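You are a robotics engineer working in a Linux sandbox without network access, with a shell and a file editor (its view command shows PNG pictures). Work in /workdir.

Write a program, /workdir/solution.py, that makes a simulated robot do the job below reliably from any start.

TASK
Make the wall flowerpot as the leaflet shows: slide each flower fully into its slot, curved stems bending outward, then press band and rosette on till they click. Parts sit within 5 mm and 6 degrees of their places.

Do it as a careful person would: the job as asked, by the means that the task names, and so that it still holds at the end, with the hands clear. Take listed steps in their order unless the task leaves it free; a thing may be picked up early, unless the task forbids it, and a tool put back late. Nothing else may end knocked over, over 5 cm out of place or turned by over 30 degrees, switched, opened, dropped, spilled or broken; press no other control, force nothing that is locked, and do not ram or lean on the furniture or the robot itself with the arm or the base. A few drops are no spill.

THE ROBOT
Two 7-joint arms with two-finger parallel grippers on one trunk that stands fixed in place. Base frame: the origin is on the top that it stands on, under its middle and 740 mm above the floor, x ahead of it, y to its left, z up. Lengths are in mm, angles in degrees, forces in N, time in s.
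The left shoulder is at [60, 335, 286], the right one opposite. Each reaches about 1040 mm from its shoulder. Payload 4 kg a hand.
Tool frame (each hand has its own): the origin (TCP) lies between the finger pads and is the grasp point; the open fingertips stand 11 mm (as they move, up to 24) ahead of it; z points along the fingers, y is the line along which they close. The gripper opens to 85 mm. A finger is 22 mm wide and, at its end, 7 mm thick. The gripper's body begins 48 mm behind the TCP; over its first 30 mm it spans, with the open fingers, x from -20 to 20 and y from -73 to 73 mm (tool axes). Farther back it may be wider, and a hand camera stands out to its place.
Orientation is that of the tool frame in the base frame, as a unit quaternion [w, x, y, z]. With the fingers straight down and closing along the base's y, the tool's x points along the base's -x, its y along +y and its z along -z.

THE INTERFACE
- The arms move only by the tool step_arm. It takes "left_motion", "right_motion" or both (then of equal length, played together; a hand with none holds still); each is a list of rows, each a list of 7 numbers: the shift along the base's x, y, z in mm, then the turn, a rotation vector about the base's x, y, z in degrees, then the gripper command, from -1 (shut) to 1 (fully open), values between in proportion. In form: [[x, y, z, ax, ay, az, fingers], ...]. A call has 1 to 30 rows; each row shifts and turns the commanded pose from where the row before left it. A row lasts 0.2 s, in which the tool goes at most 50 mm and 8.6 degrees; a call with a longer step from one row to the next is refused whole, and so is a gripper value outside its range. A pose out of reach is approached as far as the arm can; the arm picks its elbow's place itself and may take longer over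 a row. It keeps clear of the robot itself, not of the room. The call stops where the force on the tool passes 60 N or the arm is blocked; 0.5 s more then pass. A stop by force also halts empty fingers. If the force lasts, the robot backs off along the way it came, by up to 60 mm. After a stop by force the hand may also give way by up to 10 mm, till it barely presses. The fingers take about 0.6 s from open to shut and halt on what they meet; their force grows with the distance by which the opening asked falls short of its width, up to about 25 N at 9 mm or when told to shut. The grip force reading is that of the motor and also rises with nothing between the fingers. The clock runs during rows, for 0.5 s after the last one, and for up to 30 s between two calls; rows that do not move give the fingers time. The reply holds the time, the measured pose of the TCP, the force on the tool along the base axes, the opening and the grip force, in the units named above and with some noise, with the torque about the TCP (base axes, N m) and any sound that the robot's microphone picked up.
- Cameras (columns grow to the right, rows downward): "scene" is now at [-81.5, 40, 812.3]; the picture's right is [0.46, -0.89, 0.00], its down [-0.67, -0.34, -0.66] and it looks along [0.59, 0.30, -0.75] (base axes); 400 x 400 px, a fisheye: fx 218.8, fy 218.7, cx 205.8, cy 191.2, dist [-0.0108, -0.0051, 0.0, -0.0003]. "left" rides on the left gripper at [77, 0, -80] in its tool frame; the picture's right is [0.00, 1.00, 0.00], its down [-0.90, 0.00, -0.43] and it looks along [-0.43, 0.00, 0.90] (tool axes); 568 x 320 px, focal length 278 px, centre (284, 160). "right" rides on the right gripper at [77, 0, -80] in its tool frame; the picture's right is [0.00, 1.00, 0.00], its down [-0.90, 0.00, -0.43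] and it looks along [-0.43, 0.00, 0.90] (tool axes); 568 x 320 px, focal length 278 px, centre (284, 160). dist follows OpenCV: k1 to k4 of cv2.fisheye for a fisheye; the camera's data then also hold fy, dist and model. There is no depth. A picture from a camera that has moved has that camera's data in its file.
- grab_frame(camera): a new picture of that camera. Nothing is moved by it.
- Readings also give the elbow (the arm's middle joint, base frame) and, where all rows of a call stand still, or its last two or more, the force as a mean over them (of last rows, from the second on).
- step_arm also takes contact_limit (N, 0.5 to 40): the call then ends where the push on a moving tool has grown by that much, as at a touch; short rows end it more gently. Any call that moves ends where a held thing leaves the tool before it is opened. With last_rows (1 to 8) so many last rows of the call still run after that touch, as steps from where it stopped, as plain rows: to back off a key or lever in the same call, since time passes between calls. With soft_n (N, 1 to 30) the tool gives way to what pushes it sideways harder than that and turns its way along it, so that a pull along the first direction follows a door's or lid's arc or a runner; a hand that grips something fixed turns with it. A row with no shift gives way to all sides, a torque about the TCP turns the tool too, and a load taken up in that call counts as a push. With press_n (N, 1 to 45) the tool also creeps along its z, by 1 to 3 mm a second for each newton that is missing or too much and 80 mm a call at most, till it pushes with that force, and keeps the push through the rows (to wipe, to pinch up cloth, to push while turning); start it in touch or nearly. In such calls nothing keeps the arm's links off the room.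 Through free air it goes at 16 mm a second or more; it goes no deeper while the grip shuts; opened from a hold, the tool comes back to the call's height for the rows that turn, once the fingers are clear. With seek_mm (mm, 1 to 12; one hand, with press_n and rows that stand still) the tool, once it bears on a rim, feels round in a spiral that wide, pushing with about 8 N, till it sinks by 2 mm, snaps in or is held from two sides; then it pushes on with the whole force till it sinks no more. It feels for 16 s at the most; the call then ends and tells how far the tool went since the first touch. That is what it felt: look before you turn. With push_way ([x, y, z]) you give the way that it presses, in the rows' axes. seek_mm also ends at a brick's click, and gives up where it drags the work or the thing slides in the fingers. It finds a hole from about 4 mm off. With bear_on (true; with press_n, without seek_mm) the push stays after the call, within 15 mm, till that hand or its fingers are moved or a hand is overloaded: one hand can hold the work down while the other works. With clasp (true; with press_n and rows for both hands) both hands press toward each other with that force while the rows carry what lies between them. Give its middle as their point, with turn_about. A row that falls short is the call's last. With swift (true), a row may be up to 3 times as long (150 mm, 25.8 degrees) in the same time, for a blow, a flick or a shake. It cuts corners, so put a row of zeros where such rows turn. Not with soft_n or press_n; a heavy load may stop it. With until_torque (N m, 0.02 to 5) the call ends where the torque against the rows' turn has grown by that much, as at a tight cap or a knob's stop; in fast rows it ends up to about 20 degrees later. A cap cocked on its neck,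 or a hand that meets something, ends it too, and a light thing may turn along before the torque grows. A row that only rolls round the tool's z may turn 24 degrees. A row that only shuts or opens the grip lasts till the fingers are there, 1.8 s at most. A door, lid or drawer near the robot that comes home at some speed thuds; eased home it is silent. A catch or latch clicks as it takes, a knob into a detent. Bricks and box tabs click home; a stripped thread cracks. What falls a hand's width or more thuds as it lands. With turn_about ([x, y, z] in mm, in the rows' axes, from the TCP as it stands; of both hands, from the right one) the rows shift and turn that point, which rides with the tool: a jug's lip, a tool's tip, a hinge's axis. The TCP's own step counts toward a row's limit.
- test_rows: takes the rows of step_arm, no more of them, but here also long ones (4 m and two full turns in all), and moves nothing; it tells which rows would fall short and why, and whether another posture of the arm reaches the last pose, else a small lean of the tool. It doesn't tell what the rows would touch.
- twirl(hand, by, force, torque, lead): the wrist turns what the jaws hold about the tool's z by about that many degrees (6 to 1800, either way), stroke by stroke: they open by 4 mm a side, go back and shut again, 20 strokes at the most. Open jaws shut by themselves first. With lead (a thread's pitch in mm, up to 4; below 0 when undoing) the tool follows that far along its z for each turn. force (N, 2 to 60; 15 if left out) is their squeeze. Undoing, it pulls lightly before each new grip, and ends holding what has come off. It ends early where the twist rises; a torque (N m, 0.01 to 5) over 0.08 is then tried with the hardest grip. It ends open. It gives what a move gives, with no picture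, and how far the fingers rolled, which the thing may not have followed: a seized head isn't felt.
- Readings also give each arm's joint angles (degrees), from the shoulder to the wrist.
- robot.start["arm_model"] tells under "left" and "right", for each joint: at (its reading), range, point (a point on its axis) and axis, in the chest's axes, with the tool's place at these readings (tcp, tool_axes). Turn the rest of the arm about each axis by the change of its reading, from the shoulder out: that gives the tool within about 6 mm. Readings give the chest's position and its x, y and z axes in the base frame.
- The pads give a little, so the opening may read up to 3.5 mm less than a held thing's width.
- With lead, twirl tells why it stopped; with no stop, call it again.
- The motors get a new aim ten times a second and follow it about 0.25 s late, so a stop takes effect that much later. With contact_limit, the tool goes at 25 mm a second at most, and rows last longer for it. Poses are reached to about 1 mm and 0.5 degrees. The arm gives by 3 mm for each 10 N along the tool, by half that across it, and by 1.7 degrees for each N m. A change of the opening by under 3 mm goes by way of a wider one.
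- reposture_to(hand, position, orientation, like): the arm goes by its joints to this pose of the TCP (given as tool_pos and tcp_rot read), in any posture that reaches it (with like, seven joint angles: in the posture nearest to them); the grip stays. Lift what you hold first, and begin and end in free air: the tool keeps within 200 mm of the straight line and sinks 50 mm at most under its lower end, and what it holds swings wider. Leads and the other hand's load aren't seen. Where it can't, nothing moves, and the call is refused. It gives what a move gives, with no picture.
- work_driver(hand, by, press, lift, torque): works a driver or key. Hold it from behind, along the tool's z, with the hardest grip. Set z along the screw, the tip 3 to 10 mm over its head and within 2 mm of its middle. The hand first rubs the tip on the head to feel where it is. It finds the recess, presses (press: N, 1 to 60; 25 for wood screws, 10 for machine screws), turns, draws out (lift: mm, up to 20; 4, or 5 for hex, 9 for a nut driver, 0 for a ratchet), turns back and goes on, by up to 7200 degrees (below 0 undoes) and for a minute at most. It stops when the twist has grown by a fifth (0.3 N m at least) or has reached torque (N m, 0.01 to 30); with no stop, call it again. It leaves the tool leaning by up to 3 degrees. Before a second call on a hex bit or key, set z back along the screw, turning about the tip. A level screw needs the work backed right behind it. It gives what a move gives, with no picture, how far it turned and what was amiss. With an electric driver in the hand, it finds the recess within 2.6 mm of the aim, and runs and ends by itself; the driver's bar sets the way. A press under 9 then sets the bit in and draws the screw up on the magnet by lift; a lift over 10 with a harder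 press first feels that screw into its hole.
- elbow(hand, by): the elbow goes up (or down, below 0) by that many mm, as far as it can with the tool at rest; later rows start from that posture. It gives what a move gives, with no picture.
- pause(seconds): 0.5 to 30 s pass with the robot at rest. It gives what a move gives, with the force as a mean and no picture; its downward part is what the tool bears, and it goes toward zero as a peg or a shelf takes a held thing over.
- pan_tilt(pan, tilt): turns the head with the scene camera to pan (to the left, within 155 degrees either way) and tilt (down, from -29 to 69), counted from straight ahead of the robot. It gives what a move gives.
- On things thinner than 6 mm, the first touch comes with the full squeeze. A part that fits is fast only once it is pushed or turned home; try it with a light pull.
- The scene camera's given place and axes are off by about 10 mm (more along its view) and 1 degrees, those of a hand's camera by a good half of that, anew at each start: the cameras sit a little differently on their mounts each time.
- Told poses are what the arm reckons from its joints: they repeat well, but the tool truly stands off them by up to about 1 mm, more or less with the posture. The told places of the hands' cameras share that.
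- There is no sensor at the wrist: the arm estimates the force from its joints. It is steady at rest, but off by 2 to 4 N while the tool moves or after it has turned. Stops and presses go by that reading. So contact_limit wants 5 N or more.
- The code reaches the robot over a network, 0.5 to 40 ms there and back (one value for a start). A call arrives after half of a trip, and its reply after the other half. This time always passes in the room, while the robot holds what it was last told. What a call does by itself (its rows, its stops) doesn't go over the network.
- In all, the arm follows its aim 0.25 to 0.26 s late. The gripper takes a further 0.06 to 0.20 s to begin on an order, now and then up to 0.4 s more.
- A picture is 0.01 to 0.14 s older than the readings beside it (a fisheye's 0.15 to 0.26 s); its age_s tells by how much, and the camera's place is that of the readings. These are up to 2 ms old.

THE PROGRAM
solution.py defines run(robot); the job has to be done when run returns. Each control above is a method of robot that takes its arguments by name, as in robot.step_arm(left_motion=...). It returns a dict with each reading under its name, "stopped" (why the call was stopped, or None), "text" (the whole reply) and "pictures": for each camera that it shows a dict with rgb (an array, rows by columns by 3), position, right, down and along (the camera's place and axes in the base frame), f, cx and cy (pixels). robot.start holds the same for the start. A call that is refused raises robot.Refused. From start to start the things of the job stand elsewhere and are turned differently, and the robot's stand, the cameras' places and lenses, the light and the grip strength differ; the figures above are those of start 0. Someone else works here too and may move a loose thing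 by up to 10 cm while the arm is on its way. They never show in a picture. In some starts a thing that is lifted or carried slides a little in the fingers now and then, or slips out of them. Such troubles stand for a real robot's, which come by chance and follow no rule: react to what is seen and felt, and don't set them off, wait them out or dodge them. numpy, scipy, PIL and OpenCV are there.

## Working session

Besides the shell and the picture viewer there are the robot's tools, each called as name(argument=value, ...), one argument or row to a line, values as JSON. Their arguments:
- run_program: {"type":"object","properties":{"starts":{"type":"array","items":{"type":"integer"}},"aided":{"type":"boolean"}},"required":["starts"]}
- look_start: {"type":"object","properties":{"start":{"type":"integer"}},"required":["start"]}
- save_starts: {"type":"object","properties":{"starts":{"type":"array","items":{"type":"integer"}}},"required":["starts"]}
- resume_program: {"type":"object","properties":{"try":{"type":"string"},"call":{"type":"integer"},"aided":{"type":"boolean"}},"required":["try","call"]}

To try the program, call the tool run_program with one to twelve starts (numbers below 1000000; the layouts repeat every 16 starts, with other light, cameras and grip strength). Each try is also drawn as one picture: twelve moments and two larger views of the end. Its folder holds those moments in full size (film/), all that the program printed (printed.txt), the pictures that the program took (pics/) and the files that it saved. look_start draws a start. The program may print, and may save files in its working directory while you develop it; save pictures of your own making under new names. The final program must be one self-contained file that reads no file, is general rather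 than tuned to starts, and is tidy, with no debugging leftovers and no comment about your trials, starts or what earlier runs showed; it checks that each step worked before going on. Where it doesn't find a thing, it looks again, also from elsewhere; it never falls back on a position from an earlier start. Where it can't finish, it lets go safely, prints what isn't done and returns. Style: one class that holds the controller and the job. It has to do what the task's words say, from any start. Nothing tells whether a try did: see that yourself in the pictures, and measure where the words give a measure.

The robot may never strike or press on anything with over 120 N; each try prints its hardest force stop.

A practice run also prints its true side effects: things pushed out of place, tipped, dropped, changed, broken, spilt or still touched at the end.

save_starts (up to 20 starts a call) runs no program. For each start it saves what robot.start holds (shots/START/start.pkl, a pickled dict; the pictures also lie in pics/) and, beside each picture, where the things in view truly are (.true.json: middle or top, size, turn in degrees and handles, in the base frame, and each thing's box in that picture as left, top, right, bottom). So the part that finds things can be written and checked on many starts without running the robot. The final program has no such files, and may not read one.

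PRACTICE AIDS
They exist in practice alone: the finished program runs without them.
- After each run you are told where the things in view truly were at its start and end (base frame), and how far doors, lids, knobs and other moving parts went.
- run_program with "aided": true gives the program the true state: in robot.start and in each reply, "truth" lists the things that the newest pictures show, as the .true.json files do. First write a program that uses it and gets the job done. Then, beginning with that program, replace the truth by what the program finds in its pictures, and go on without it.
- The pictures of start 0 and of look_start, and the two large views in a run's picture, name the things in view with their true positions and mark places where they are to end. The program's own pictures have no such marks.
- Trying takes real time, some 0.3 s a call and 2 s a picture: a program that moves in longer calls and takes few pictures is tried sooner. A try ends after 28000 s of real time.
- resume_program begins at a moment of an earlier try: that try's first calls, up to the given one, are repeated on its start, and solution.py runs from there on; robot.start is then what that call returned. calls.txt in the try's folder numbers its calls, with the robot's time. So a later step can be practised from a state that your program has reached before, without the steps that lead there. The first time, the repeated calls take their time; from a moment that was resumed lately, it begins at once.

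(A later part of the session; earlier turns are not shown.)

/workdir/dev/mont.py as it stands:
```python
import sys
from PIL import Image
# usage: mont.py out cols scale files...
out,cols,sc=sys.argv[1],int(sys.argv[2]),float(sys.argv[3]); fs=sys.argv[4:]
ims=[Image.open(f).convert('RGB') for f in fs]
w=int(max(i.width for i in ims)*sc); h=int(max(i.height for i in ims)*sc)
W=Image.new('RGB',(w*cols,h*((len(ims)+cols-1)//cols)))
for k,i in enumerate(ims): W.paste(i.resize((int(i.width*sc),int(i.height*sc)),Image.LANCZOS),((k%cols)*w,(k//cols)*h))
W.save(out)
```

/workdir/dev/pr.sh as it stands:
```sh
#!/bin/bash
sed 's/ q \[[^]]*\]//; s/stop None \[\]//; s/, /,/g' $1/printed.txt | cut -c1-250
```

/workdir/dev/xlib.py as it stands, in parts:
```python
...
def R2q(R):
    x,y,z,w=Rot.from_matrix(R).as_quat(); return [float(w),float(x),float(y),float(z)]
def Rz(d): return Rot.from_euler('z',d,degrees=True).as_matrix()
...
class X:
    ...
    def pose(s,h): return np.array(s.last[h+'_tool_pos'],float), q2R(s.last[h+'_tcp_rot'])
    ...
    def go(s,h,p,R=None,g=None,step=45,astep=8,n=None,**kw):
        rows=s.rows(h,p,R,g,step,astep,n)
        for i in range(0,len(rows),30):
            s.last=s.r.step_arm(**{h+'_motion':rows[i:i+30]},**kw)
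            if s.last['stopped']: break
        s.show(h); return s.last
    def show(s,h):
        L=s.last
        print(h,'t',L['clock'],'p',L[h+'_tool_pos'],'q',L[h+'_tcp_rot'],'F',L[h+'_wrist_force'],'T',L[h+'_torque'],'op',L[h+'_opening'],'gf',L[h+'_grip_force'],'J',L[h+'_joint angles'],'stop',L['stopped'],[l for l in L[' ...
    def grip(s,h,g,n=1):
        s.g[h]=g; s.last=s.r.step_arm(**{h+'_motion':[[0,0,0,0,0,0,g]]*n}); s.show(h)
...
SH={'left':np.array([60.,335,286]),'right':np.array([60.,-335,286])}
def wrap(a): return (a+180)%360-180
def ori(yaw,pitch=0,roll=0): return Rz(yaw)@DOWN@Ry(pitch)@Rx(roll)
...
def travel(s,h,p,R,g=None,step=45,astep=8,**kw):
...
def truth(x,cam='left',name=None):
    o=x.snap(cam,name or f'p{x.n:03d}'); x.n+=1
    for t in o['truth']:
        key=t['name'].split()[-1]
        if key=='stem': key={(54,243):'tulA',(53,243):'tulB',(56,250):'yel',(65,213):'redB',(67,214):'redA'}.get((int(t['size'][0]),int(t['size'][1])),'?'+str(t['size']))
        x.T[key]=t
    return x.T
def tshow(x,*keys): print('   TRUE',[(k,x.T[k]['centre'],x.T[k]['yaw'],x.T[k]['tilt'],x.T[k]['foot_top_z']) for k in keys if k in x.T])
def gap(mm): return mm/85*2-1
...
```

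View /tmp/a.png

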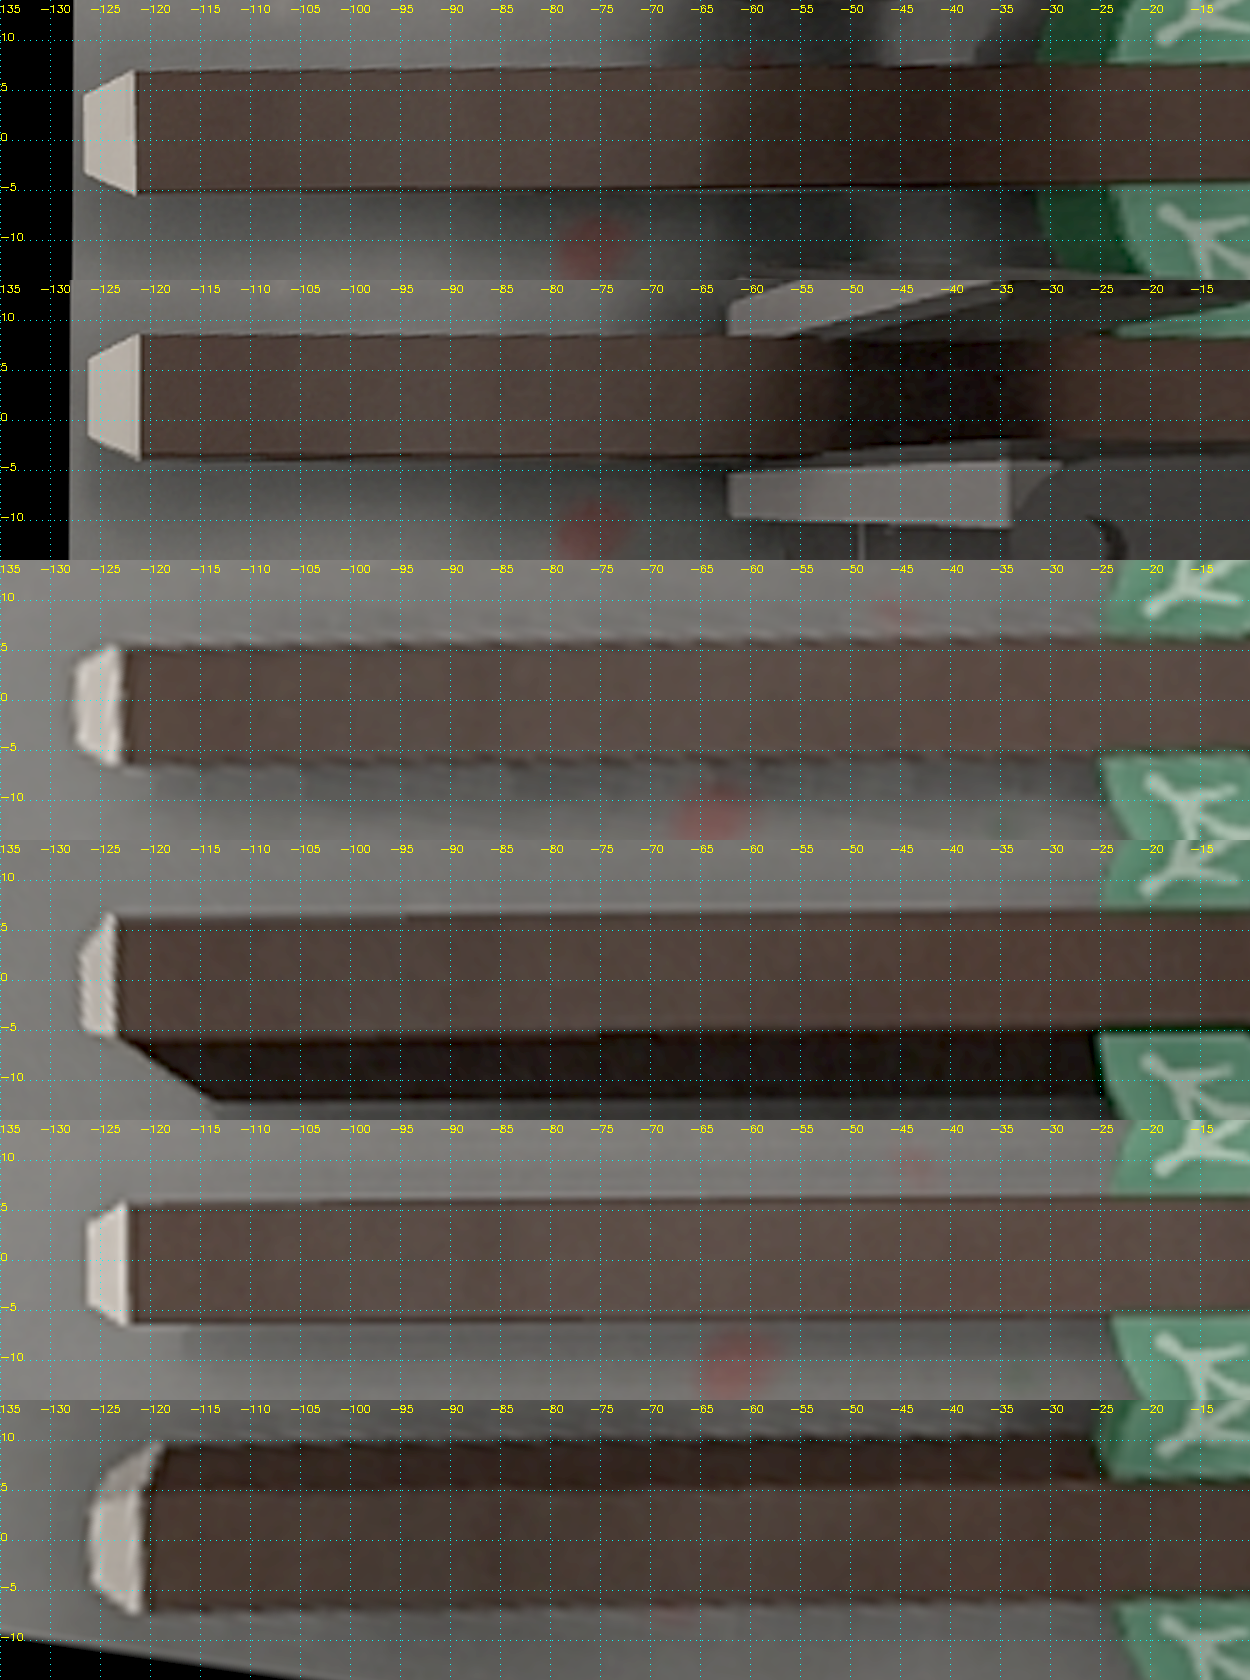

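```bash
cd /workdir && ls runs dev && cat >> dev/xlib.py <<'EOF'

L1,L2,LT=420.8,314.3,309.5
def unit(v): return v/np.linalg.norm(v)
def ang(a,b,ax): return math.degrees(math.atan2(np.cross(a,b)@ax,a@b))
def posture(h,p,R):
    z=R[:,2]; w=p-LT*z-SH[h]; d=np.linalg.norm(w)
    n=unit(np.cross(w,z))
    al=math.acos(np.clip((L1**2+d*d-L2**2)/(2*L1*d),-1,1))
    u=Rot.from_rotvec(-al*n).apply(w/d); f=unit(w-L1*u)
    sg=1 if u[:2]@w[:2]>0 else -1
    az=math.atan2(sg*u[1],sg*u[0]); n1=np.array([-math.sin(az),math.cos(az),0])
    s=1 if h=='left' else -1
    return np.array([-s*math.degrees(az),sg*math.degrees(math.acos(u[2])),s*ang(n1,n,u),ang(u,f,n),0,ang(f,z,n),s*ang(n,-R[:,1],z)]),d
def rp(s,h,p,R):
    p=np.array(p,float); like,d=posture(h,p,R); t0=s.last['clock']
    try:
        s.last=s.r.reposture_to(hand=h,position=list(map(float,p)),orientation=R2q(R),like=list(map(float,np.clip(like,-174,174))))
    except s.r.Refused as e:
        print('REFUSED',e,like.round(),d); return s.travel(h,p,R)
    print('  RP like',like.round(),'d',round(d),'dt',round(s.last['clock']-t0,1),'err',np.round(s.pose(h)[0]-p,1),end=' '); s.show(h)
X.rp=rp
EOF
cat > dev/e5.py <<'EOF'
TIP={'yel':(0,-125),'redB':(26.5,-106.5),'redA':(-27.5,-107),'tulA':(21,-121.5),'tulB':(-20.5,-121.5)}
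SLOT={'yel':(0,0),'tulA':(-36.3,10),'tulB':(36.3,-10),'redB':(-79.3,22),'redA':(79.3,-22)}
def pt(t,u,v,z): return np.array([*t['centre'][:2],0])+Rz(t['yaw'])@[u,v,z]
def rel(T,k):
    P=T['flowerpot']; t=T[k]
    q=Rz(-P['yaw'])@((pt(t,*TIP[k],0) if k in TIP else pt(t,0,0,0))-pt(P,0,0,0))
    print('   REL',k,q.round(1),wrap(t['yaw']-P['yaw']),t['foot_top_z'],t['tilt'],'pot',P['centre'],P['yaw'],P['tilt'])
def insert(x,h,k,G=84):
    T=x.T; t=T[k]; ya=t['yaw']
    x.rp(h,pt(t,TIP[k][0],TIP[k][1]+G,90),ori(ya+90)); x.grip(h,gap(30)); x.truth(h); t=T[k]; ya=t['yaw']
    g=pt(t,TIP[k][0],TIP[k][1]+G,28)
    x.go(h,g,ori(ya+90)); x.grip(h,-1); z0=x.pose(h)[0][2]
    x.go(h,g+[0,0,55],ori(ya+90))
    u,a=SLOT[k]; P=T['flowerpot']; d=Rz(P['yaw']+a)@[0,1,0]; R=ori(P['yaw']+a+90)
    x.rp(h,pt(P,u,57.5,83)+d*(G-50),R); x.truth(h); rel(T,k)
    P=T['flowerpot']; d=Rz(P['yaw']+a)@[0,1,0]; R=ori(P['yaw']+a+90); m=pt(P,u,57.5,z0+1.2)
    x.go(h,m+d*(G+8)+[0,0,50],R)
    x.go(h,m+d*(G+8),R)
    for dep in (10,25,40,55,65,72):
        x.go(h,m+d*(G-dep),R,step=5,contact_limit=10); x.truth(h); rel(T,k)
    x.grip(h,gap(20)); x.go(h,x.pose(h)[0]+[0,0,70]); x.truth(h); rel(T,k)
def run(robot):
    x=X(robot); T=x.T
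    for t in robot.start['truth']: pass
    x.rp('left',[300,600,250],ori(180))
    h='right'
    x.rp(h,[260,130,160],ori(180)); x.truth(h); x.tshow('rosette','flowerpot')
    c=np.array(T['rosette']['centre'],float)
    x.rp(h,c+[0,0,80],ori(90)); x.grip(h,gap(60))
    x.go(h,[c[0],c[1],24],None); x.grip(h,-1); x.truth(h); x.tshow('rosette')
    x.go(h,[c[0],c[1],80],None)
    x.rp(h,[390,-190,80],ori(90)); x.go(h,[390,-190,24.5]); x.grip(h,gap(60)); x.go(h,[390,-190,120]); x.truth(h); x.tshow('rosette')
    x.rp(h,[330,-60,230],ori(180)); x.truth(h)
    insert(x,h,'tulA')
EOF
cat dev/xlib.py dev/e5.py > solution.py
```

```text
dev:
ba.py
e1.py
e2.py
e3.py
e4.py
mont.py
pr.sh
v2.npy
vis.py
xlib.py

runs:
002_start1
003_start6
004_start2
005_start2
006_start2
```

run_program(
  starts=[2],
  aided=true,
)

```text
start 2: the program ran to its end; ended at 58 s after 41 calls; force stops 0; side effects: none; picture: runs/007_start2/film.png
truly, at the start (base frame, mm): slotted flowerpot middle [347.0, 164.0, 19.0], turned 81.0 degrees; aster stem middle [322.0, 332.0, 11.0], turned 85.0 degrees; tulip stem middle [301.0, -102.0, 11.0], turned 89.0 degrees; aster stem middle [201.0, 546.0, 11.0], turned 99.0 degrees; tulip stem middle [278.0, 445.0, 11.0], turned 85.0 degrees; aster stem middle [246.0, -9.0, 11.0], turned 98.0 degrees; scalloped rim band middle [287.0, -286.0, 6.0], turned 72.0 degrees; foam rosette middle [195.0, 150.0, 8.0], turned -37.0 degrees
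truly, at the end (base frame, mm): slotted flowerpot middle [409.0, 175.0, 19.0], turned 101.0 degrees; aster stem middle [322.0, 332.0, 11.0], turned 85.0 degrees; tulip stem middle [234.0, 118.0, 11.0], turned 89.0 degrees; aster stem middle [201.0, 546.0, 11.0], turned 99.0 degrees; tulip stem middle [278.0, 445.0, 11.0], turned 85.0 degrees; aster stem middle [246.0, -9.0, 11.0], turned 98.0 degrees; scalloped rim band middle [287.0, -286.0, 6.0], turned 72.0 degrees; foam rosette middle [391.0, -189.0, 8.0], turned -38.0 degrees; leaflet middle [-128.0, 282.0, 133.0], turned 91.0 degrees
top None []
   REL tulA [-29.8   7.3   0. ] 7.0 [30.0, 72.0] 7 pot [347.0, 164.0, 19.0] 81.0 0
right t 47.3 p [193.4, 134.4, 91.3] q [0.001, 1.0, 0.007, 0.001] F [-0.6, 0.5, -0.6] T [-0.71, -0.29, 0.17] op 12.0 gf 33.5 J [74.6, 37.6, 1.2, 96.3, -0.9, 46.1, -72.3] stop None []
right t 48.4 p [191.0, 135.6, 40.7] q [-0.002, 1.0, 0.012, -0.002] F [0.1, 0.9, -0.6] T [-0.74, -0.05, 0.37] op 12.0 gf 33.9 J [74.4, 42.7, 0.7, 98.4, -1.1, 38.7, -71.6] stop None []
right t 49.7 p [211.6, 136.6, 40.8] q [0.002, 1.0, 0.009, -0.001] F [-0.2, -0.7, 1.0] T [-0.02, -0.14, -0.16] op 12.0 gf 33.5 J [72.4, 43.5, 0.9, 96.5, -0.9, 40.2, -70.0] stop None []
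   REL tulA [-35.4  58.    0. ] 3.0 [-11.0, 30.0] 6 pot [357.0, 165.0, 19.0] 85.0 0
right t 50.8 p [224.9, 136.0, 40.0] q [-0.004, 1.0, 0.009, 0.003] F [-1.8, 0.7, -0.3] T [-0.07, -0.3, -0.1] op 12.0 gf 33.6 J [71.1, 43.5, 0.9, 96.6, -0.7, 39.4, -68.9] stop None []
   REL tulA [-34.3  57.7   0. ] 0.0 [-12.0, 29.0] 6 pot [368.0, 167.0, 19.0] 88.0 0
right t 52.2 p [240.6, 136.2, 41.2] q [0.002, 1.0, 0.009, 0.0] F [0.5, -2.4, -0.8] T [0.49, 0.21, 0.08] op 12.0 gf 34.3 J [69.2, 44.3, 0.8, 94.5, -0.6, 41.5, -67.1] stop None []
   REL tulA [-30.3  57.5   0. ] -5.0 [-11.0, 30.0] 6 pot [381.0, 168.0, 19.0] 93.0 0
right t 53.3 p [255.5, 136.7, 40.7] q [0.002, 1.0, 0.009, 0.0] F [-1.1, 0.6, 0.5] T [-0.22, -0.21, 0.04] op 12.0 gf 34.4 J [67.6, 44.9, 0.7, 93.2, -0.6, 42.2, -65.7] stop None []
   REL tulA [-30.3  58.3   0. ] -8.0 [-11.0, 30.0] 6 pot [394.0, 171.0, 19.0] 96.0 0
right t 54.4 p [265.8, 136.7, 40.9] q [-0.003, 1.0, 0.005, -0.001] F [1.3, 0.6, -0.8] T [-0.02, 0.1, -0.03] op 12.0 gf 33.4 J [66.3, 45.0, 0.5, 92.8, -0.8, 42.0, -64.7] stop None []
   REL tulA [-28.5  58.    0. ] -11.0 [-11.0, 30.0] 6 pot [403.0, 173.0, 19.0] 99.0 0
right t 55.4 p [272.5, 137.5, 40.7] q [0.002, 1.0, 0.009, 0.001] F [-0.5, -0.9, 1.4] T [0.3, -0.11, -0.15] op 12.0 gf 33.4 J [65.9, 45.5, 0.7, 91.6, -0.4, 43.0, -64.1] stop None []
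   REL tulA [-28.6  58.4   0. ] -13.0 [-11.0, 29.0] 6 pot [409.0, 175.0, 19.0] 101.0 0
right t 56.8 p [272.7, 136.8, 40.2] q [0.002, 1.0, 0.01, 0.001] F [-0.3, -0.9, 0.8] T [0.28, 0.1, -0.06] op 19.6 gf 0.1 J [65.9, 45.5, 0.7, 91.7, -0.4, 42.9, -64.1] stop None []
right t 57.8 p [272.2, 136.3, 110.2] q [0.002, 1.0, 0.01, 0.001] F [0.0, 1.1, -0.3] T [0.03, -0.15, -0.05] op 19.6 gf 0.0 J [66.0, 39.0, 0.8, 88.9, -0.3, 52.2, -64.1] stop None []
   REL tulA [-27.3  59.4   0. ] -12.0 [0.0, 22.0] 0 pot [409.0, 175.0, 19.0] 101.0 0
```

```bash
cd /workdir/runs/007*; /workdir/dev/pr.sh . | sed 's/ T \[[^]]*\]//'; tail -1 calls.txt; python3 /workdir/dev/mont.py /tmp/a.png 4 .8 p0*.png
```

```text
  RP like [-48.  10.  -0. 106.   0.  63.  48.] d 450 dt 6.6 err [-0.6  0.  -0.1] left t 6.6 p [299.4,600.0,249.9] F [-1.2,-1.5,2.2] op 85.2 gf 0.1 J [-46.0,10.7,3.4,105.7,-0.9,63.5,49.8] 
  RP like [ 67.  34.  -0.  87.   0.  59. -67.] d 538 dt 10.9 err [-0.1  0.3  0.1] right t 17.5 p [259.9,130.3,160.1] F [1.1,-0.4,-0.2] op 85.2 gf 0.1 J [66.5,34.0,0.3,87.7,-0.4,58.5,-66.1] 
   TRUE [('rosette',[195.0,150.0,8.0],-37.0,0,[0.0,16.0]),('flowerpot',[347.0,164.0,19.0],81.0,0,[0.0,38.0])]
  RP like [  74.   40.   -0.   92.    0.   48. -164.] d 516 dt 5.6 err [ 0.   0.  -0.6] right t 23.1 p [195.0,150.0,87.4] F [-1.1,-0.3,-0.2] op 85.2 gf 0.0 J [75.7,39.5,2.5,93.2,-2.2,47.5,-162.2] 
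right t 24.2 p [195.0,149.9,88.5] F [-1.8,0.3,0.3] op 60.0 gf 0.1 J [75.7,39.4,2.5,93.1,-2.1,47.6,-162.2] 
right t 25.2 p [195.3,150.6,23.8] F [-0.1,1.0,0.6] op 60.0 gf 0.1 J [77.9,46.0,6.1,95.4,-6.9,39.2,-158.2] 
right t 26.8 p [195.1,150.4,23.8] F [-0.6,0.1,-0.3] op 40.8 gf 33.7 J [77.9,45.9,6.0,95.4,-6.9,39.1,-158.2] 
   TRUE [('rosette',[195.0,150.0,8.0],-37.0,0,[0.0,16.0])]
right t 27.7 p [195.3,149.7,80.2] F [-0.6,0.0,-0.9] op 40.8 gf 34.2 J [78.7,40.2,7.2,93.7,-6.4,46.6,-158.5] 
  RP like [  24.   28.   -0.  121.    0.   31. -114.] d 375 dt 3.1 err [-0.4 -0.6  0. ] right t 30.8 p [389.6,-190.6,80.0] F [-0.3,1.2,0.2] op 40.8 gf 33.7 J [23.8,27.6,1.4,121.3,-1.1,31.0,-111.8] 
right t 31.9 p [389.5,-189.8,24.2] F [0.2,1.2,0.8] op 40.8 gf 33.4 J [23.9,35.7,1.4,123.4,-2.1,20.8,-111.0] 
right t 33.0 p [390.4,-189.5,24.1] F [-0.7,-0.2,1.3] op 60.0 gf 0.1 J [23.9,35.8,1.4,123.2,-2.1,21.0,-111.0] 
right t 34.3 p [389.5,-189.9,120.4] F [0.1,-0.1,-0.5] op 60.0 gf 0.0 J [25.3,22.3,3.1,118.9,-1.8,38.7,-111.2] 
   TRUE [('rosette',[391.0,-189.0,8.0],-38.0,0,[0.0,16.0])]
  RP like [ 46.  15.   0. 104.   0.  61. -46.] d 461 dt 4.1 err [ 0.4  0.1 -0.3] right t 38.4 p [330.4,-59.9,229.7] F [0.1,-2.2,-0.6] op 60.0 gf 0.0 J [43.8,14.7,-1.5,104.5,0.7,60.6,-45.7] 
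  RP like [ 42.  28.  -0. 117.   0.  35. -43.] d 393 dt 2.1 err [ 0.  -0.6 -0.2] right t 40.5 p [338.9,-82.3,89.8] F [-0.8,0.0,0.3] op 60.0 gf 0.0 J [40.5,27.7,-1.0,117.8,0.3,34.7,-42.8] 
right t 41.6 p [338.9,-82.3,89.8] F [-0.9,0.8,-0.5] op 30.0 gf 0.0 J [40.5,27.7,-1.0,117.8,0.3,34.7,-42.8] 
right t 42.6 p [338.5,-81.7,37.4] F [-2.4,-2.4,24.6] op 31.2 gf 4.0 J [42.0,34.9,0.1,119.8,1.0,25.7,-43.7] 
right t 43.7 p [338.8,-81.4,39.4] F [-3.2,-5.0,28.4] op 12.4 gf 33.9 J [41.9,34.5,-0.1,119.9,1.2,25.7,-43.2] 
right t 44.5 p [339.1,-81.4,71.4] F [0.0,0.0,-0.8] op 12.0 gf 33.4 J [40.6,29.9,-0.7,119.2,0.0,30.3,-43.0] 
  RP like [ 68.  41.  -0.  91.   0.  48. -67.] d 520 dt 1.9 err [ 0.3  0.8 -0.6] right t 46.4 p [250.8,137.3,82.4] F [0.2,-0.2,-0.1] op 12.0 gf 33.9 J [68.2,40.6,0.9,92.0,-0.7,47.5,-66.1] 
   REL tulA [-29.8   7.3   0. ] 7.0 [30.0,72.0] 7 pot [347.0,164.0,19.0] 81.0 0
right t 47.3 p [193.4,134.4,91.3] F [-0.6,0.5,-0.6] op 12.0 gf 33.5 J [74.6,37.6,1.2,96.3,-0.9,46.1,-72.3] 
right t 48.4 p [191.0,135.6,40.7] F [0.1,0.9,-0.6] op 12.0 gf 33.9 J [74.4,42.7,0.7,98.4,-1.1,38.7,-71.6] 
right t 49.7 p [211.6,136.6,40.8] F [-0.2,-0.7,1.0] op 12.0 gf 33.5 J [72.4,43.5,0.9,96.5,-0.9,40.2,-70.0] 
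   REL tulA [-35.4  58.    0. ] 3.0 [-11.0,30.0] 6 pot [357.0,165.0,19.0] 85.0 0
right t 50.8 p [224.9,136.0,40.0] F [-1.8,0.7,-0.3] op 12.0 gf 33.6 J [71.1,43.5,0.9,96.6,-0.7,39.4,-68.9] 
   REL tulA [-34.3  57.7   0. ] 0.0 [-12.0,29.0] 6 pot [368.0,167.0,19.0] 88.0 0
right t 52.2 p [240.6,136.2,41.2] F [0.5,-2.4,-0.8] op 12.0 gf 34.3 J [69.2,44.3,0.8,94.5,-0.6,41.5,-67.1] 
   REL tulA [-30.3  57.5   0. ] -5.0 [-11.0,30.0] 6 pot [381.0,168.0,19.0] 93.0 0
right t 53.3 p [255.5,136.7,40.7] F [-1.1,0.6,0.5] op 12.0 gf 34.4 J [67.6,44.9,0.7,93.2,-0.6,42.2,-65.7] 
   REL tulA [-30.3  58.3   0. ] -8.0 [-11.0,30.0] 6 pot [394.0,171.0,19.0] 96.0 0
right t 54.4 p [265.8,136.7,40.9] F [1.3,0.6,-0.8] op 12.0 gf 33.4 J [66.3,45.0,0.5,92.8,-0.8,42.0,-64.7] 
   REL tulA [-28.5  58.    0. ] -11.0 [-11.0,30.0] 6 pot [403.0,173.0,19.0] 99.0 0
right t 55.4 p [272.5,137.5,40.7] F [-0.5,-0.9,1.4] op 12.0 gf 33.4 J [65.9,45.5,0.7,91.6,-0.4,43.0,-64.1] 
   REL tulA [-28.6  58.4   0. ] -13.0 [-11.0,29.0] 6 pot [409.0,175.0,19.0] 101.0 0
right t 56.8 p [272.7,136.8,40.2] F [-0.3,-0.9,0.8] op 19.6 gf 0.1 J [65.9,45.5,0.7,91.7,-0.4,42.9,-64.1] 
right t 57.8 p [272.2,136.3,110.2] F [0.0,1.1,-0.3] op 19.6 gf 0.0 J [66.0,39.0,0.8,88.9,-0.3,52.2,-64.1] 
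   REL tulA [-27.3  59.4   0. ] -12.0 [0.0,22.0] 0 pot [409.0,175.0,19.0] 101.0 0
41 57.8 s grab_frame
```

View /tmp/a.png

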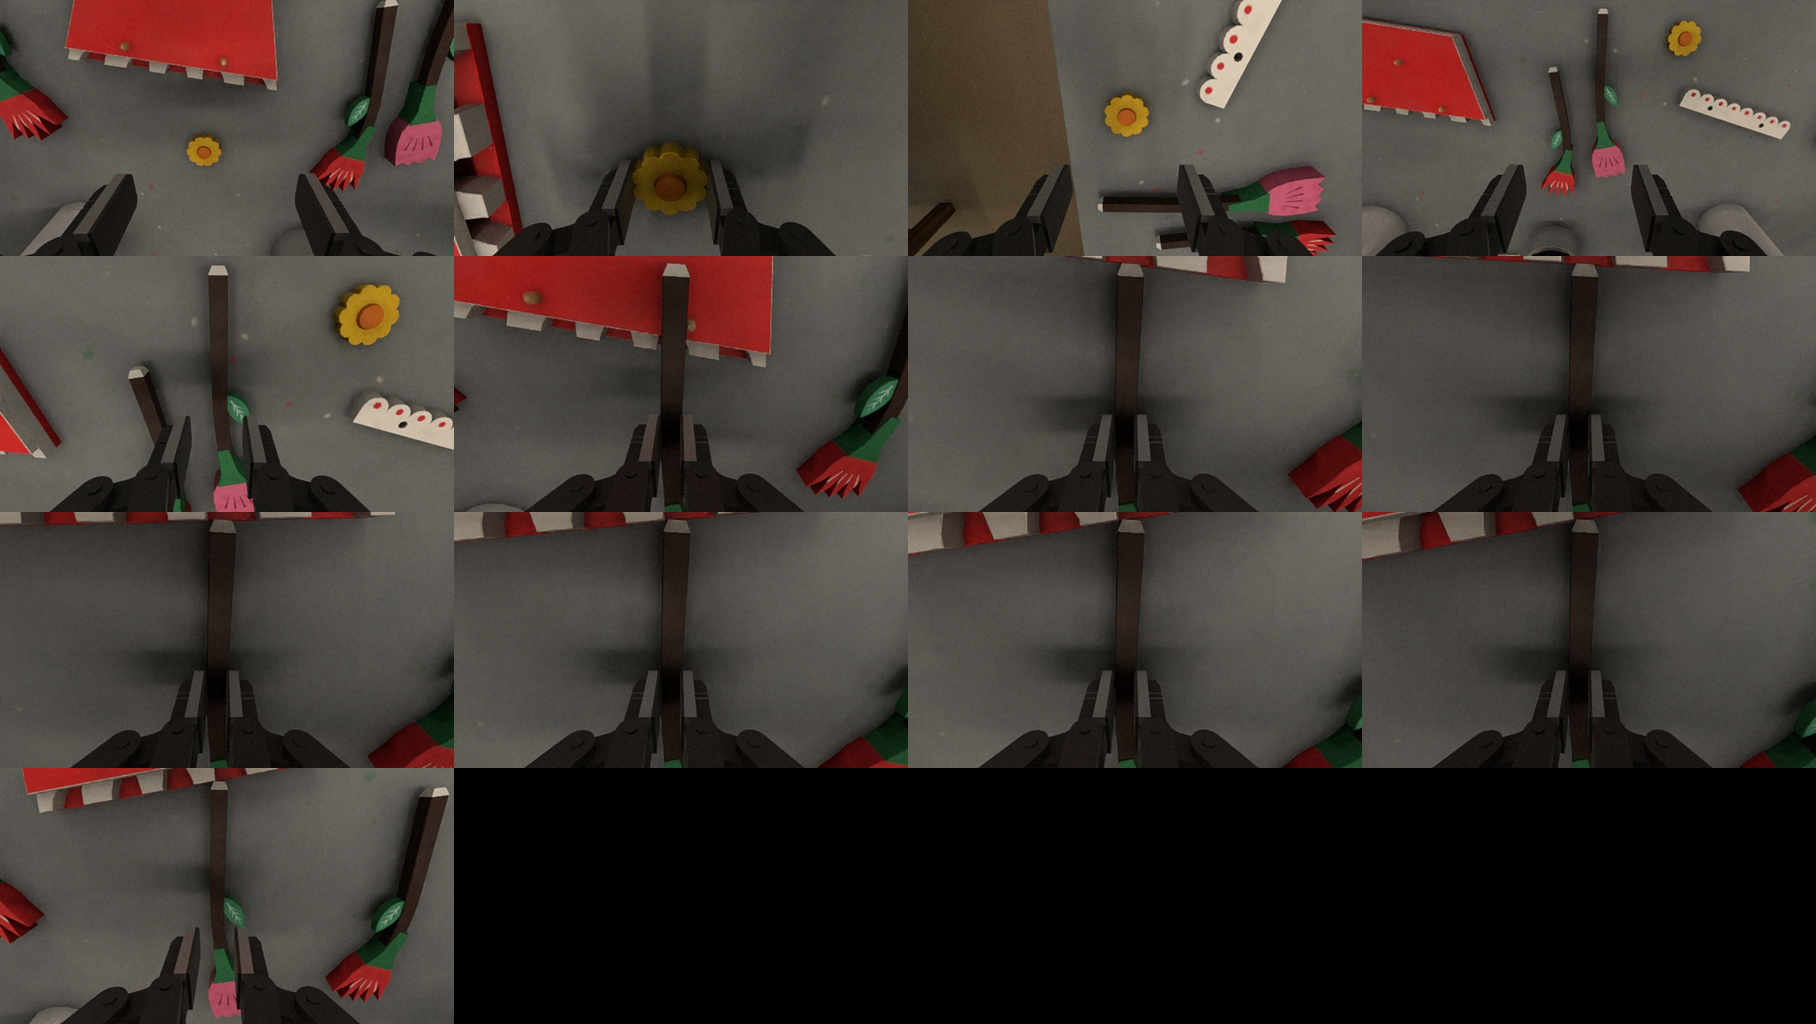

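```bash
cd /workdir && sed -i 's/G=84/G=75/; s/for dep in (10,25,40,55,65,72)/for dep in (12,25,40,50,58,64)/' dev/e5.py && cat dev/xlib.py dev/e5.py > solution.py
```

```text
(no output)
```

run_program(
  starts=[2],
  aided=true,
)

```text
start 2: the program ran to its end; ended at 57 s after 41 calls; force stops 0; side effects: none; picture: runs/008_start2/film.png
truly, at the start (base frame, mm): slotted flowerpot middle [347.0, 164.0, 19.0], turned 81.0 degrees; aster stem middle [322.0, 332.0, 11.0], turned 85.0 degrees; tulip stem middle [301.0, -102.0, 11.0], turned 89.0 degrees; aster stem middle [201.0, 546.0, 11.0], turned 99.0 degrees; tulip stem middle [278.0, 445.0, 11.0], turned 85.0 degrees; aster stem middle [246.0, -9.0, 11.0], turned 98.0 degrees; scalloped rim band middle [287.0, -286.0, 6.0], turned 72.0 degrees; foam rosette middle [195.0, 150.0, 8.0], turned -37.0 degrees
truly, at the end (base frame, mm): slotted flowerpot middle [383.0, 168.0, 19.0], turned 89.0 degrees; aster stem middle [322.0, 332.0, 11.0], turned 85.0 degrees; tulip stem middle [228.0, 116.0, 11.0], turned 91.0 degrees; aster stem middle [201.0, 546.0, 11.0], turned 99.0 degrees; tulip stem middle [278.0, 445.0, 11.0], turned 85.0 degrees; aster stem middle [246.0, -9.0, 11.0], turned 98.0 degrees; scalloped rim band middle [287.0, -286.0, 6.0], turned 72.0 degrees; foam rosette middle [389.0, -189.0, 8.0], turned -38.0 degrees; leaflet middle [-128.0, 282.0, 133.0], turned 91.0 degrees
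0.8, 47.6, -65.3] stop None []
   REL tulA [-26.4   7.8   0. ] 10.0 [53.0, 76.0] 0 pot [347.0, 164.0, 19.0] 81.0 0
right t 47.0 p [202.5, 135.8, 80.2] q [-0.001, 1.0, 0.01, 0.0] F [0.7, -1.1, -0.3] T [-0.37, -0.02, 0.26] op 12.0 gf 33.9 J [73.5, 39.0, 1.1, 96.1, -1.0, 44.8, -70.8] stop None []
right t 47.9 p [200.9, 135.5, 29.9] q [-0.001, 1.0, 0.01, -0.001] F [0.4, 0.5, 0.4] T [-0.68, 0.05, 0.21] op 12.0 gf 33.8 J [73.5, 44.2, 1.0, 98.0, -1.3, 37.9, -70.6] stop None []
right t 49.4 p [221.4, 136.1, 29.2] q [0.0, 1.0, 0.01, -0.001] F [-1.6, -1.1, -1.4] T [0.22, -0.38, 0.12] op 12.0 gf 33.5 J [71.1, 44.8, 0.8, 96.5, -1.1, 38.7, -68.5] stop None []
   REL tulA [-33.4  45.2   0. ] 10.0 [0.0, 22.0] 0 pot [347.0, 164.0, 19.0] 81.0 0
right t 50.5 p [234.9, 136.4, 29.9] q [0.002, 1.0, 0.007, -0.001] F [0.2, 0.8, -0.1] T [-0.28, 0.03, -0.27] op 12.0 gf 33.6 J [69.9, 45.2, 1.0, 95.2, -1.1, 39.7, -67.6] stop None []
   REL tulA [-30.9  39.4   0. ] 8.0 [1.0, 23.0] 0 pot [354.0, 165.0, 19.0] 83.0 0
right t 51.7 p [249.6, 135.9, 30.0] q [0.001, 1.0, 0.008, 0.002] F [-1.6, 0.3, -0.7] T [-0.06, -0.24, 0.24] op 12.0 gf 34.3 J [68.5, 45.6, 1.0, 94.4, -0.8, 40.0, -66.3] stop None []
   REL tulA [-30.9  38.3   0. ] 4.0 [0.0, 23.0] 0 pot [366.0, 167.0, 19.0] 87.0 0
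right t 52.6 p [259.7, 137.4, 30.1] q [0.0, 1.0, 0.007, 0.004] F [1.2, -0.2, 0.7] T [0.03, 0.28, -0.1] op 12.0 gf 34.0 J [67.6, 46.0, 1.1, 93.3, -0.7, 40.6, -65.6] stop None []
   REL tulA [-30.3  38.9   0. ] 3.0 [0.0, 24.0] 0 pot [375.0, 169.0, 19.0] 88.0 0
right t 53.6 p [267.5, 136.6, 30.1] q [-0.004, 1.0, 0.011, -0.003] F [-0.5, 2.2, 0.1] T [-0.34, 0.05, 0.02] op 12.0 gf 33.8 J [65.8, 46.2, 0.3, 92.9, -0.9, 40.8, -63.7] stop None []
   REL tulA [-31.1  33.8   0. ] 3.0 [1.0, 23.0] 0 pot [378.0, 169.0, 19.0] 88.0 0
right t 54.5 p [273.2, 137.2, 29.6] q [0.002, 1.0, 0.007, -0.001] F [-0.2, -0.9, -0.5] T [0.16, -0.24, -0.06] op 12.0 gf 33.8 J [65.7, 46.7, 0.7, 91.8, -0.8, 41.7, -63.8] stop None []
   REL tulA [-29.5  33.4   0. ] 2.0 [1.0, 23.0] 0 pot [383.0, 168.0, 19.0] 89.0 0
right t 55.7 p [273.2, 137.1, 29.6] q [0.002, 1.0, 0.008, -0.001] F [-1.3, -2.0, -0.5] T [0.45, -0.31, -0.1] op 20.0 gf 0.1 J [65.7, 46.7, 0.7, 91.8, -0.8, 41.7, -63.8] stop None []
right t 56.8 p [273.4, 136.7, 100.5] q [0.001, 1.0, 0.008, -0.001] F [1.5, -2.1, -0.7] T [0.5, -0.04, 0.06] op 20.0 gf 0.1 J [65.8, 39.9, 0.8, 89.3, -0.7, 50.9, -63.8] stop None []
   REL tulA [-29.5  33.4   0. ] 2.0 [0.0, 23.0] 0 pot [383.0, 168.0, 19.0] 89.0 0
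```

```bash
cd /workdir/runs/008*; /workdir/dev/pr.sh . | sed 's/ T \[[^]]*\]//; s/ J \[[^]]*\]//' | tail -24; tail -1 calls.txt; python3 /workdir/dev/mont.py /tmp/a.png 3 .9 p00[4-9].png p01*.png
```

```text
  RP like [ 41.  29.   0. 116.   0.  35. -42.] d 400 dt 2.0 err [ 0.2 -0.1 -0.6] right t 40.0 p [348.1,-81.9,89.4] F [-0.7,0.9,1.0] op 60.0 gf 0.1 
right t 41.1 p [348.1,-81.9,89.6] F [-1.1,0.0,0.0] op 30.0 gf 0.1 
right t 42.1 p [348.1,-81.8,28.7] F [-1.1,0.1,1.3] op 30.0 gf 0.0 
right t 43.2 p [347.8,-82.0,28.7] F [-0.9,1.0,0.7] op 12.0 gf 33.9 
right t 44.1 p [347.0,-81.7,82.7] F [-0.5,1.0,-0.7] op 12.0 gf 33.6 
  RP like [ 67.  41.   0.  90.   0.  48. -66.] d 523 dt 1.9 err [-0.5 -0.  -0.1] right t 46.0 p [259.0,136.7,82.9] F [-0.2,-1.4,1.0] op 12.0 gf 33.8 
   REL tulA [-26.4   7.8   0. ] 10.0 [53.0,76.0] 0 pot [347.0,164.0,19.0] 81.0 0
right t 47.0 p [202.5,135.8,80.2] F [0.7,-1.1,-0.3] op 12.0 gf 33.9 
right t 47.9 p [200.9,135.5,29.9] F [0.4,0.5,0.4] op 12.0 gf 33.8 
right t 49.4 p [221.4,136.1,29.2] F [-1.6,-1.1,-1.4] op 12.0 gf 33.5 
   REL tulA [-33.4  45.2   0. ] 10.0 [0.0,22.0] 0 pot [347.0,164.0,19.0] 81.0 0
right t 50.5 p [234.9,136.4,29.9] F [0.2,0.8,-0.1] op 12.0 gf 33.6 
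   REL tulA [-30.9  39.4   0. ] 8.0 [1.0,23.0] 0 pot [354.0,165.0,19.0] 83.0 0
right t 51.7 p [249.6,135.9,30.0] F [-1.6,0.3,-0.7] op 12.0 gf 34.3 
   REL tulA [-30.9  38.3   0. ] 4.0 [0.0,23.0] 0 pot [366.0,167.0,19.0] 87.0 0
right t 52.6 p [259.7,137.4,30.1] F [1.2,-0.2,0.7] op 12.0 gf 34.0 
   REL tulA [-30.3  38.9   0. ] 3.0 [0.0,24.0] 0 pot [375.0,169.0,19.0] 88.0 0
right t 53.6 p [267.5,136.6,30.1] F [-0.5,2.2,0.1] op 12.0 gf 33.8 
   REL tulA [-31.1  33.8   0. ] 3.0 [1.0,23.0] 0 pot [378.0,169.0,19.0] 88.0 0
right t 54.5 p [273.2,137.2,29.6] F [-0.2,-0.9,-0.5] op 12.0 gf 33.8 
   REL tulA [-29.5  33.4   0. ] 2.0 [1.0,23.0] 0 pot [383.0,168.0,19.0] 89.0 0
right t 55.7 p [273.2,137.1,29.6] F [-1.3,-2.0,-0.5] op 20.0 gf 0.1 
right t 56.8 p [273.4,136.7,100.5] F [1.5,-2.1,-0.7] op 20.0 gf 0.1 
   REL tulA [-29.5  33.4   0. ] 2.0 [0.0,23.0] 0 pot [383.0,168.0,19.0] 89.0 0
41 56.8 s grab_frame
```

View /tmp/a.png

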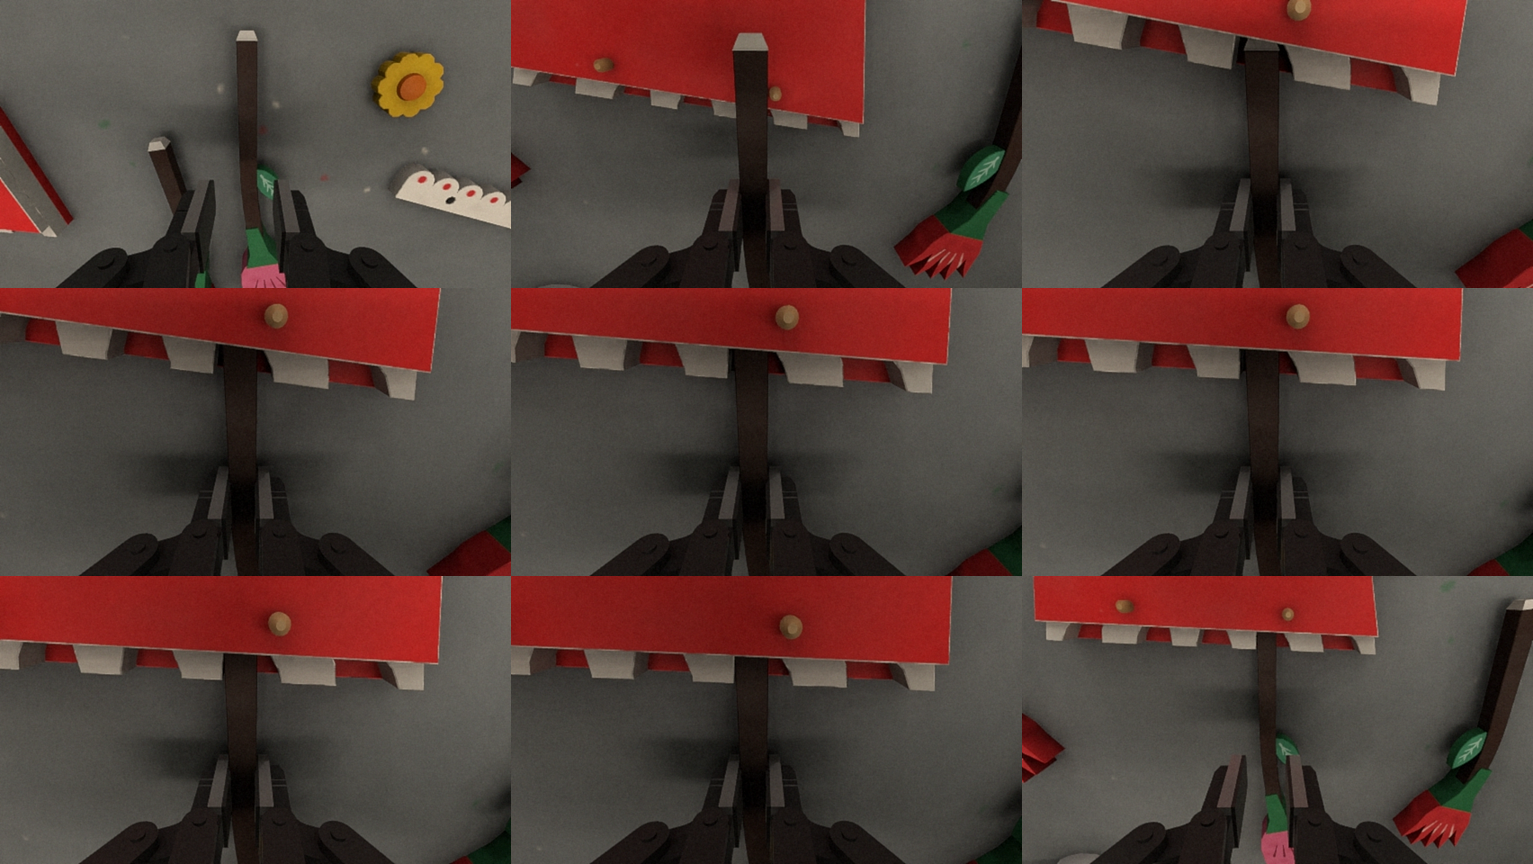

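```bash
cd /workdir && cat runs/008*/calls.txt | sed -n 20,32p; python3 - <<'EOF'
s=open('dev/e5.py').read()
s=s[:s.index('def insert')]+'''
def run(robot):
    x=X(robot); T=x.T; h='right'; k='tulA'; G=75; x.g['right']=-1
    x.truth(h); rel(T,k); P=T['flowerpot']
    RB=ori(P['yaw']+90,-25)
    x.rp('left',pt(P,0,-90,90),RB); x.go('left',pt(P,0,-80,20),RB); x.go('left',pt(P,0,-72.5,20),RB); x.truth('left'); x.truth(h); rel(T,k)
    u,a=SLOT[k]
    P=T['flowerpot']; d=Rz(P['yaw']+a)@[0,1,0]; R=ori(P['yaw']+a+90); m=pt(P,u,57.5,28.7+1.2)
    x.go(h,m+d*(G+8)+[0,0,50],R)
    x.go(h,m+d*(G+8),R)
    last=-8
    for dep in (12,20,26,32,40,48,54,58,61,64,66):
        n=max(1,int((dep-last)/4)); x.last=robot.step_arm(right_motion=[[*map(float,-d*(dep-last)/n),0,0,0,-1]]*n,contact_limit=25); last=dep
        print('DEP',dep); x.show(h); x.show('left'); x.truth(h); rel(T,k)
        if x.last['stopped']: break
    x.grip(h,gap(20)); x.show('left'); x.go(h,x.pose(h)[0]+[0,0,70]); x.truth(h); rel(T,k); x.truth('left'); x.truth('scene')
'''
open('dev/e6.py','w').write(s)
EOF
cat dev/xlib.py dev/e6.py > solution.py
```

```text
20 42.1 s step_arm
21 43.2 s step_arm
22 44.1 s step_arm
23 46.0 s reposture_to
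24 46.0 s grab_frame
25 47.0 s step_arm
26 47.9 s step_arm
27 49.4 s step_arm
28 49.4 s grab_frame
29 50.5 s step_arm
30 50.6 s grab_frame
31 51.7 s step_arm
32 51.7 s grab_frame
```

resume_program(
  try="runs/008_start2",
  call=23,
  aided=true,
)

```text
start 2: the program ran to its end; ended at 66 s after 35 calls; force stops 0; side effects: none; picture: runs/009_start2/film.png
truly, at the start (base frame, mm): slotted flowerpot middle [347.0, 164.0, 19.0], turned 81.0 degrees; aster stem middle [322.0, 332.0, 11.0], turned 85.0 degrees; tulip stem middle [301.0, -102.0, 11.0], turned 89.0 degrees; aster stem middle [201.0, 546.0, 11.0], turned 99.0 degrees; tulip stem middle [278.0, 445.0, 11.0], turned 85.0 degrees; aster stem middle [246.0, -9.0, 11.0], turned 98.0 degrees; scalloped rim band middle [287.0, -286.0, 6.0], turned 72.0 degrees; foam rosette middle [195.0, 150.0, 8.0], turned -37.0 degrees
truly, at the end (base frame, mm): slotted flowerpot middle [344.0, 165.0, 19.0], turned 81.0 degrees; aster stem middle [322.0, 332.0, 11.0], turned 85.0 degrees; tulip stem middle [222.0, 109.0, 11.0], turned 99.0 degrees; tulip stem middle [278.0, 445.0, 11.0], turned 85.0 degrees; aster stem middle [246.0, -9.0, 11.0], turned 98.0 degrees; scalloped rim band middle [287.0, -286.0, 6.0], turned 72.0 degrees; foam rosette middle [389.0, -189.0, 8.0], turned -38.0 degrees; leaflet middle [-128.0, 282.0, 133.0], turned 91.0 degrees
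24.7  16.7   0. ] 11.0 [0.0, 23.0] 0 pot [353.0, 163.0, 19.0] 81.0 0
DEP 58
right t 60.9 p [259.7, 137.9, 29.1] q [0.0, 1.0, 0.018, -0.004] F [-10.2, 0.6, 1.8] T [0.05, 0.06, 0.31] op 12.0 gf 33.6 J [66.5, 46.3, 0.1, 92.8, -0.7, 41.1, -63.8] stop None []
left t 60.9 p [425.5, 152.2, 21.4] q [-0.014, 0.975, -0.079, -0.208] F [9.8, -3.0, 3.6] T [0.45, -0.3, -0.41] op 85.2 gf 0.1 J [17.0, 52.0, -7.9, 89.0, 0.3, 62.6, -14.2] stop None []
   REL tulA [-24.4  14.7   0. ] 11.0 [0.0, 23.0] 0 pot [354.0, 163.0, 19.0] 81.0 0
DEP 61
right t 61.7 p [262.9, 138.1, 29.2] q [0.0, 1.0, 0.02, -0.004] F [-11.3, 0.2, 1.6] T [0.07, -0.13, 0.5] op 12.0 gf 33.4 J [66.2, 46.4, 0.0, 92.5, -0.7, 41.3, -63.3] stop None []
left t 61.7 p [425.4, 152.1, 21.5] q [-0.015, 0.975, -0.08, -0.208] F [9.1, -3.0, 3.6] T [0.5, -0.32, -0.5] op 85.6 gf 0.3 J [17.0, 52.0, -8.0, 89.0, 0.4, 62.6, -14.2] stop None []
   REL tulA [-22.9  12.3   0. ] 12.0 [0.0, 23.0] 0 pot [354.0, 164.0, 20.0] 81.0 1
DEP 64
right t 62.4 p [266.0, 138.3, 29.4] q [0.0, 1.0, 0.021, -0.004] F [-11.4, 1.7, 1.5] T [-0.08, -0.35, 0.44] op 12.4 gf 33.9 J [65.8, 46.6, 0.0, 92.2, -0.7, 41.5, -62.9] stop None []
left t 62.4 p [425.5, 152.1, 21.5] q [-0.015, 0.975, -0.08, -0.208] F [9.2, -2.7, 3.8] T [0.46, -0.32, -0.57] op 85.6 gf 0.1 J [17.0, 52.0, -8.0, 89.0, 0.4, 62.7, -14.1] stop None []
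   REL tulA [-22.6   9.    0. ] 13.0 [0.0, 23.0] 0 pot [354.0, 164.0, 20.0] 80.0 1
DEP 66
right t 63.2 p [267.9, 138.5, 29.3] q [0.0, 1.0, 0.022, -0.004] F [-9.2, 0.8, 1.5] T [0.04, 0.04, 0.68] op 12.4 gf 33.4 J [65.6, 46.6, 0.0, 92.0, -0.6, 41.6, -62.7] stop None []
left t 63.2 p [425.5, 152.0, 21.5] q [-0.015, 0.975, -0.08, -0.208] F [8.5, -2.9, 3.1] T [0.48, -0.38, -0.58] op 85.6 gf 0.2 J [17.1, 52.0, -8.0, 89.0, 0.4, 62.7, -14.1] stop None []
   REL tulA [-22.2   7.    0. ] 13.0 [0.0, 23.0] 0 pot [354.0, 164.0, 20.0] 80.0 1
right t 64.6 p [273.6, 137.0, 28.8] q [-0.001, 1.0, 0.008, -0.002] F [-1.3, 1.1, -0.1] T [-0.14, 0.49, 0.06] op 20.0 gf 0.0 J [65.4, 46.7, 0.5, 92.0, -0.9, 41.4, -63.6] stop None []
left t 64.6 p [420.9, 152.5, 21.2] q [-0.014, 0.974, -0.075, -0.213] F [2.7, -1.4, 5.4] T [0.53, -0.32, -0.16] op 85.2 gf 0.2 J [17.0, 52.1, -8.0, 89.4, 0.1, 62.7, -14.4] stop None []
right t 65.7 p [275.6, 136.2, 98.8] q [-0.001, 1.0, 0.008, 0.0] F [3.7, 0.3, -0.9] T [0.0, 0.55, 0.09] op 20.0 gf 0.0 J [65.5, 39.9, 0.8, 89.6, -0.7, 50.4, -63.6] stop None []
   REL tulA [-16.9   2.7   0. ] 18.0 [0.0, 22.0] 0 pot [344.0, 165.0, 19.0] 81.0 0
```

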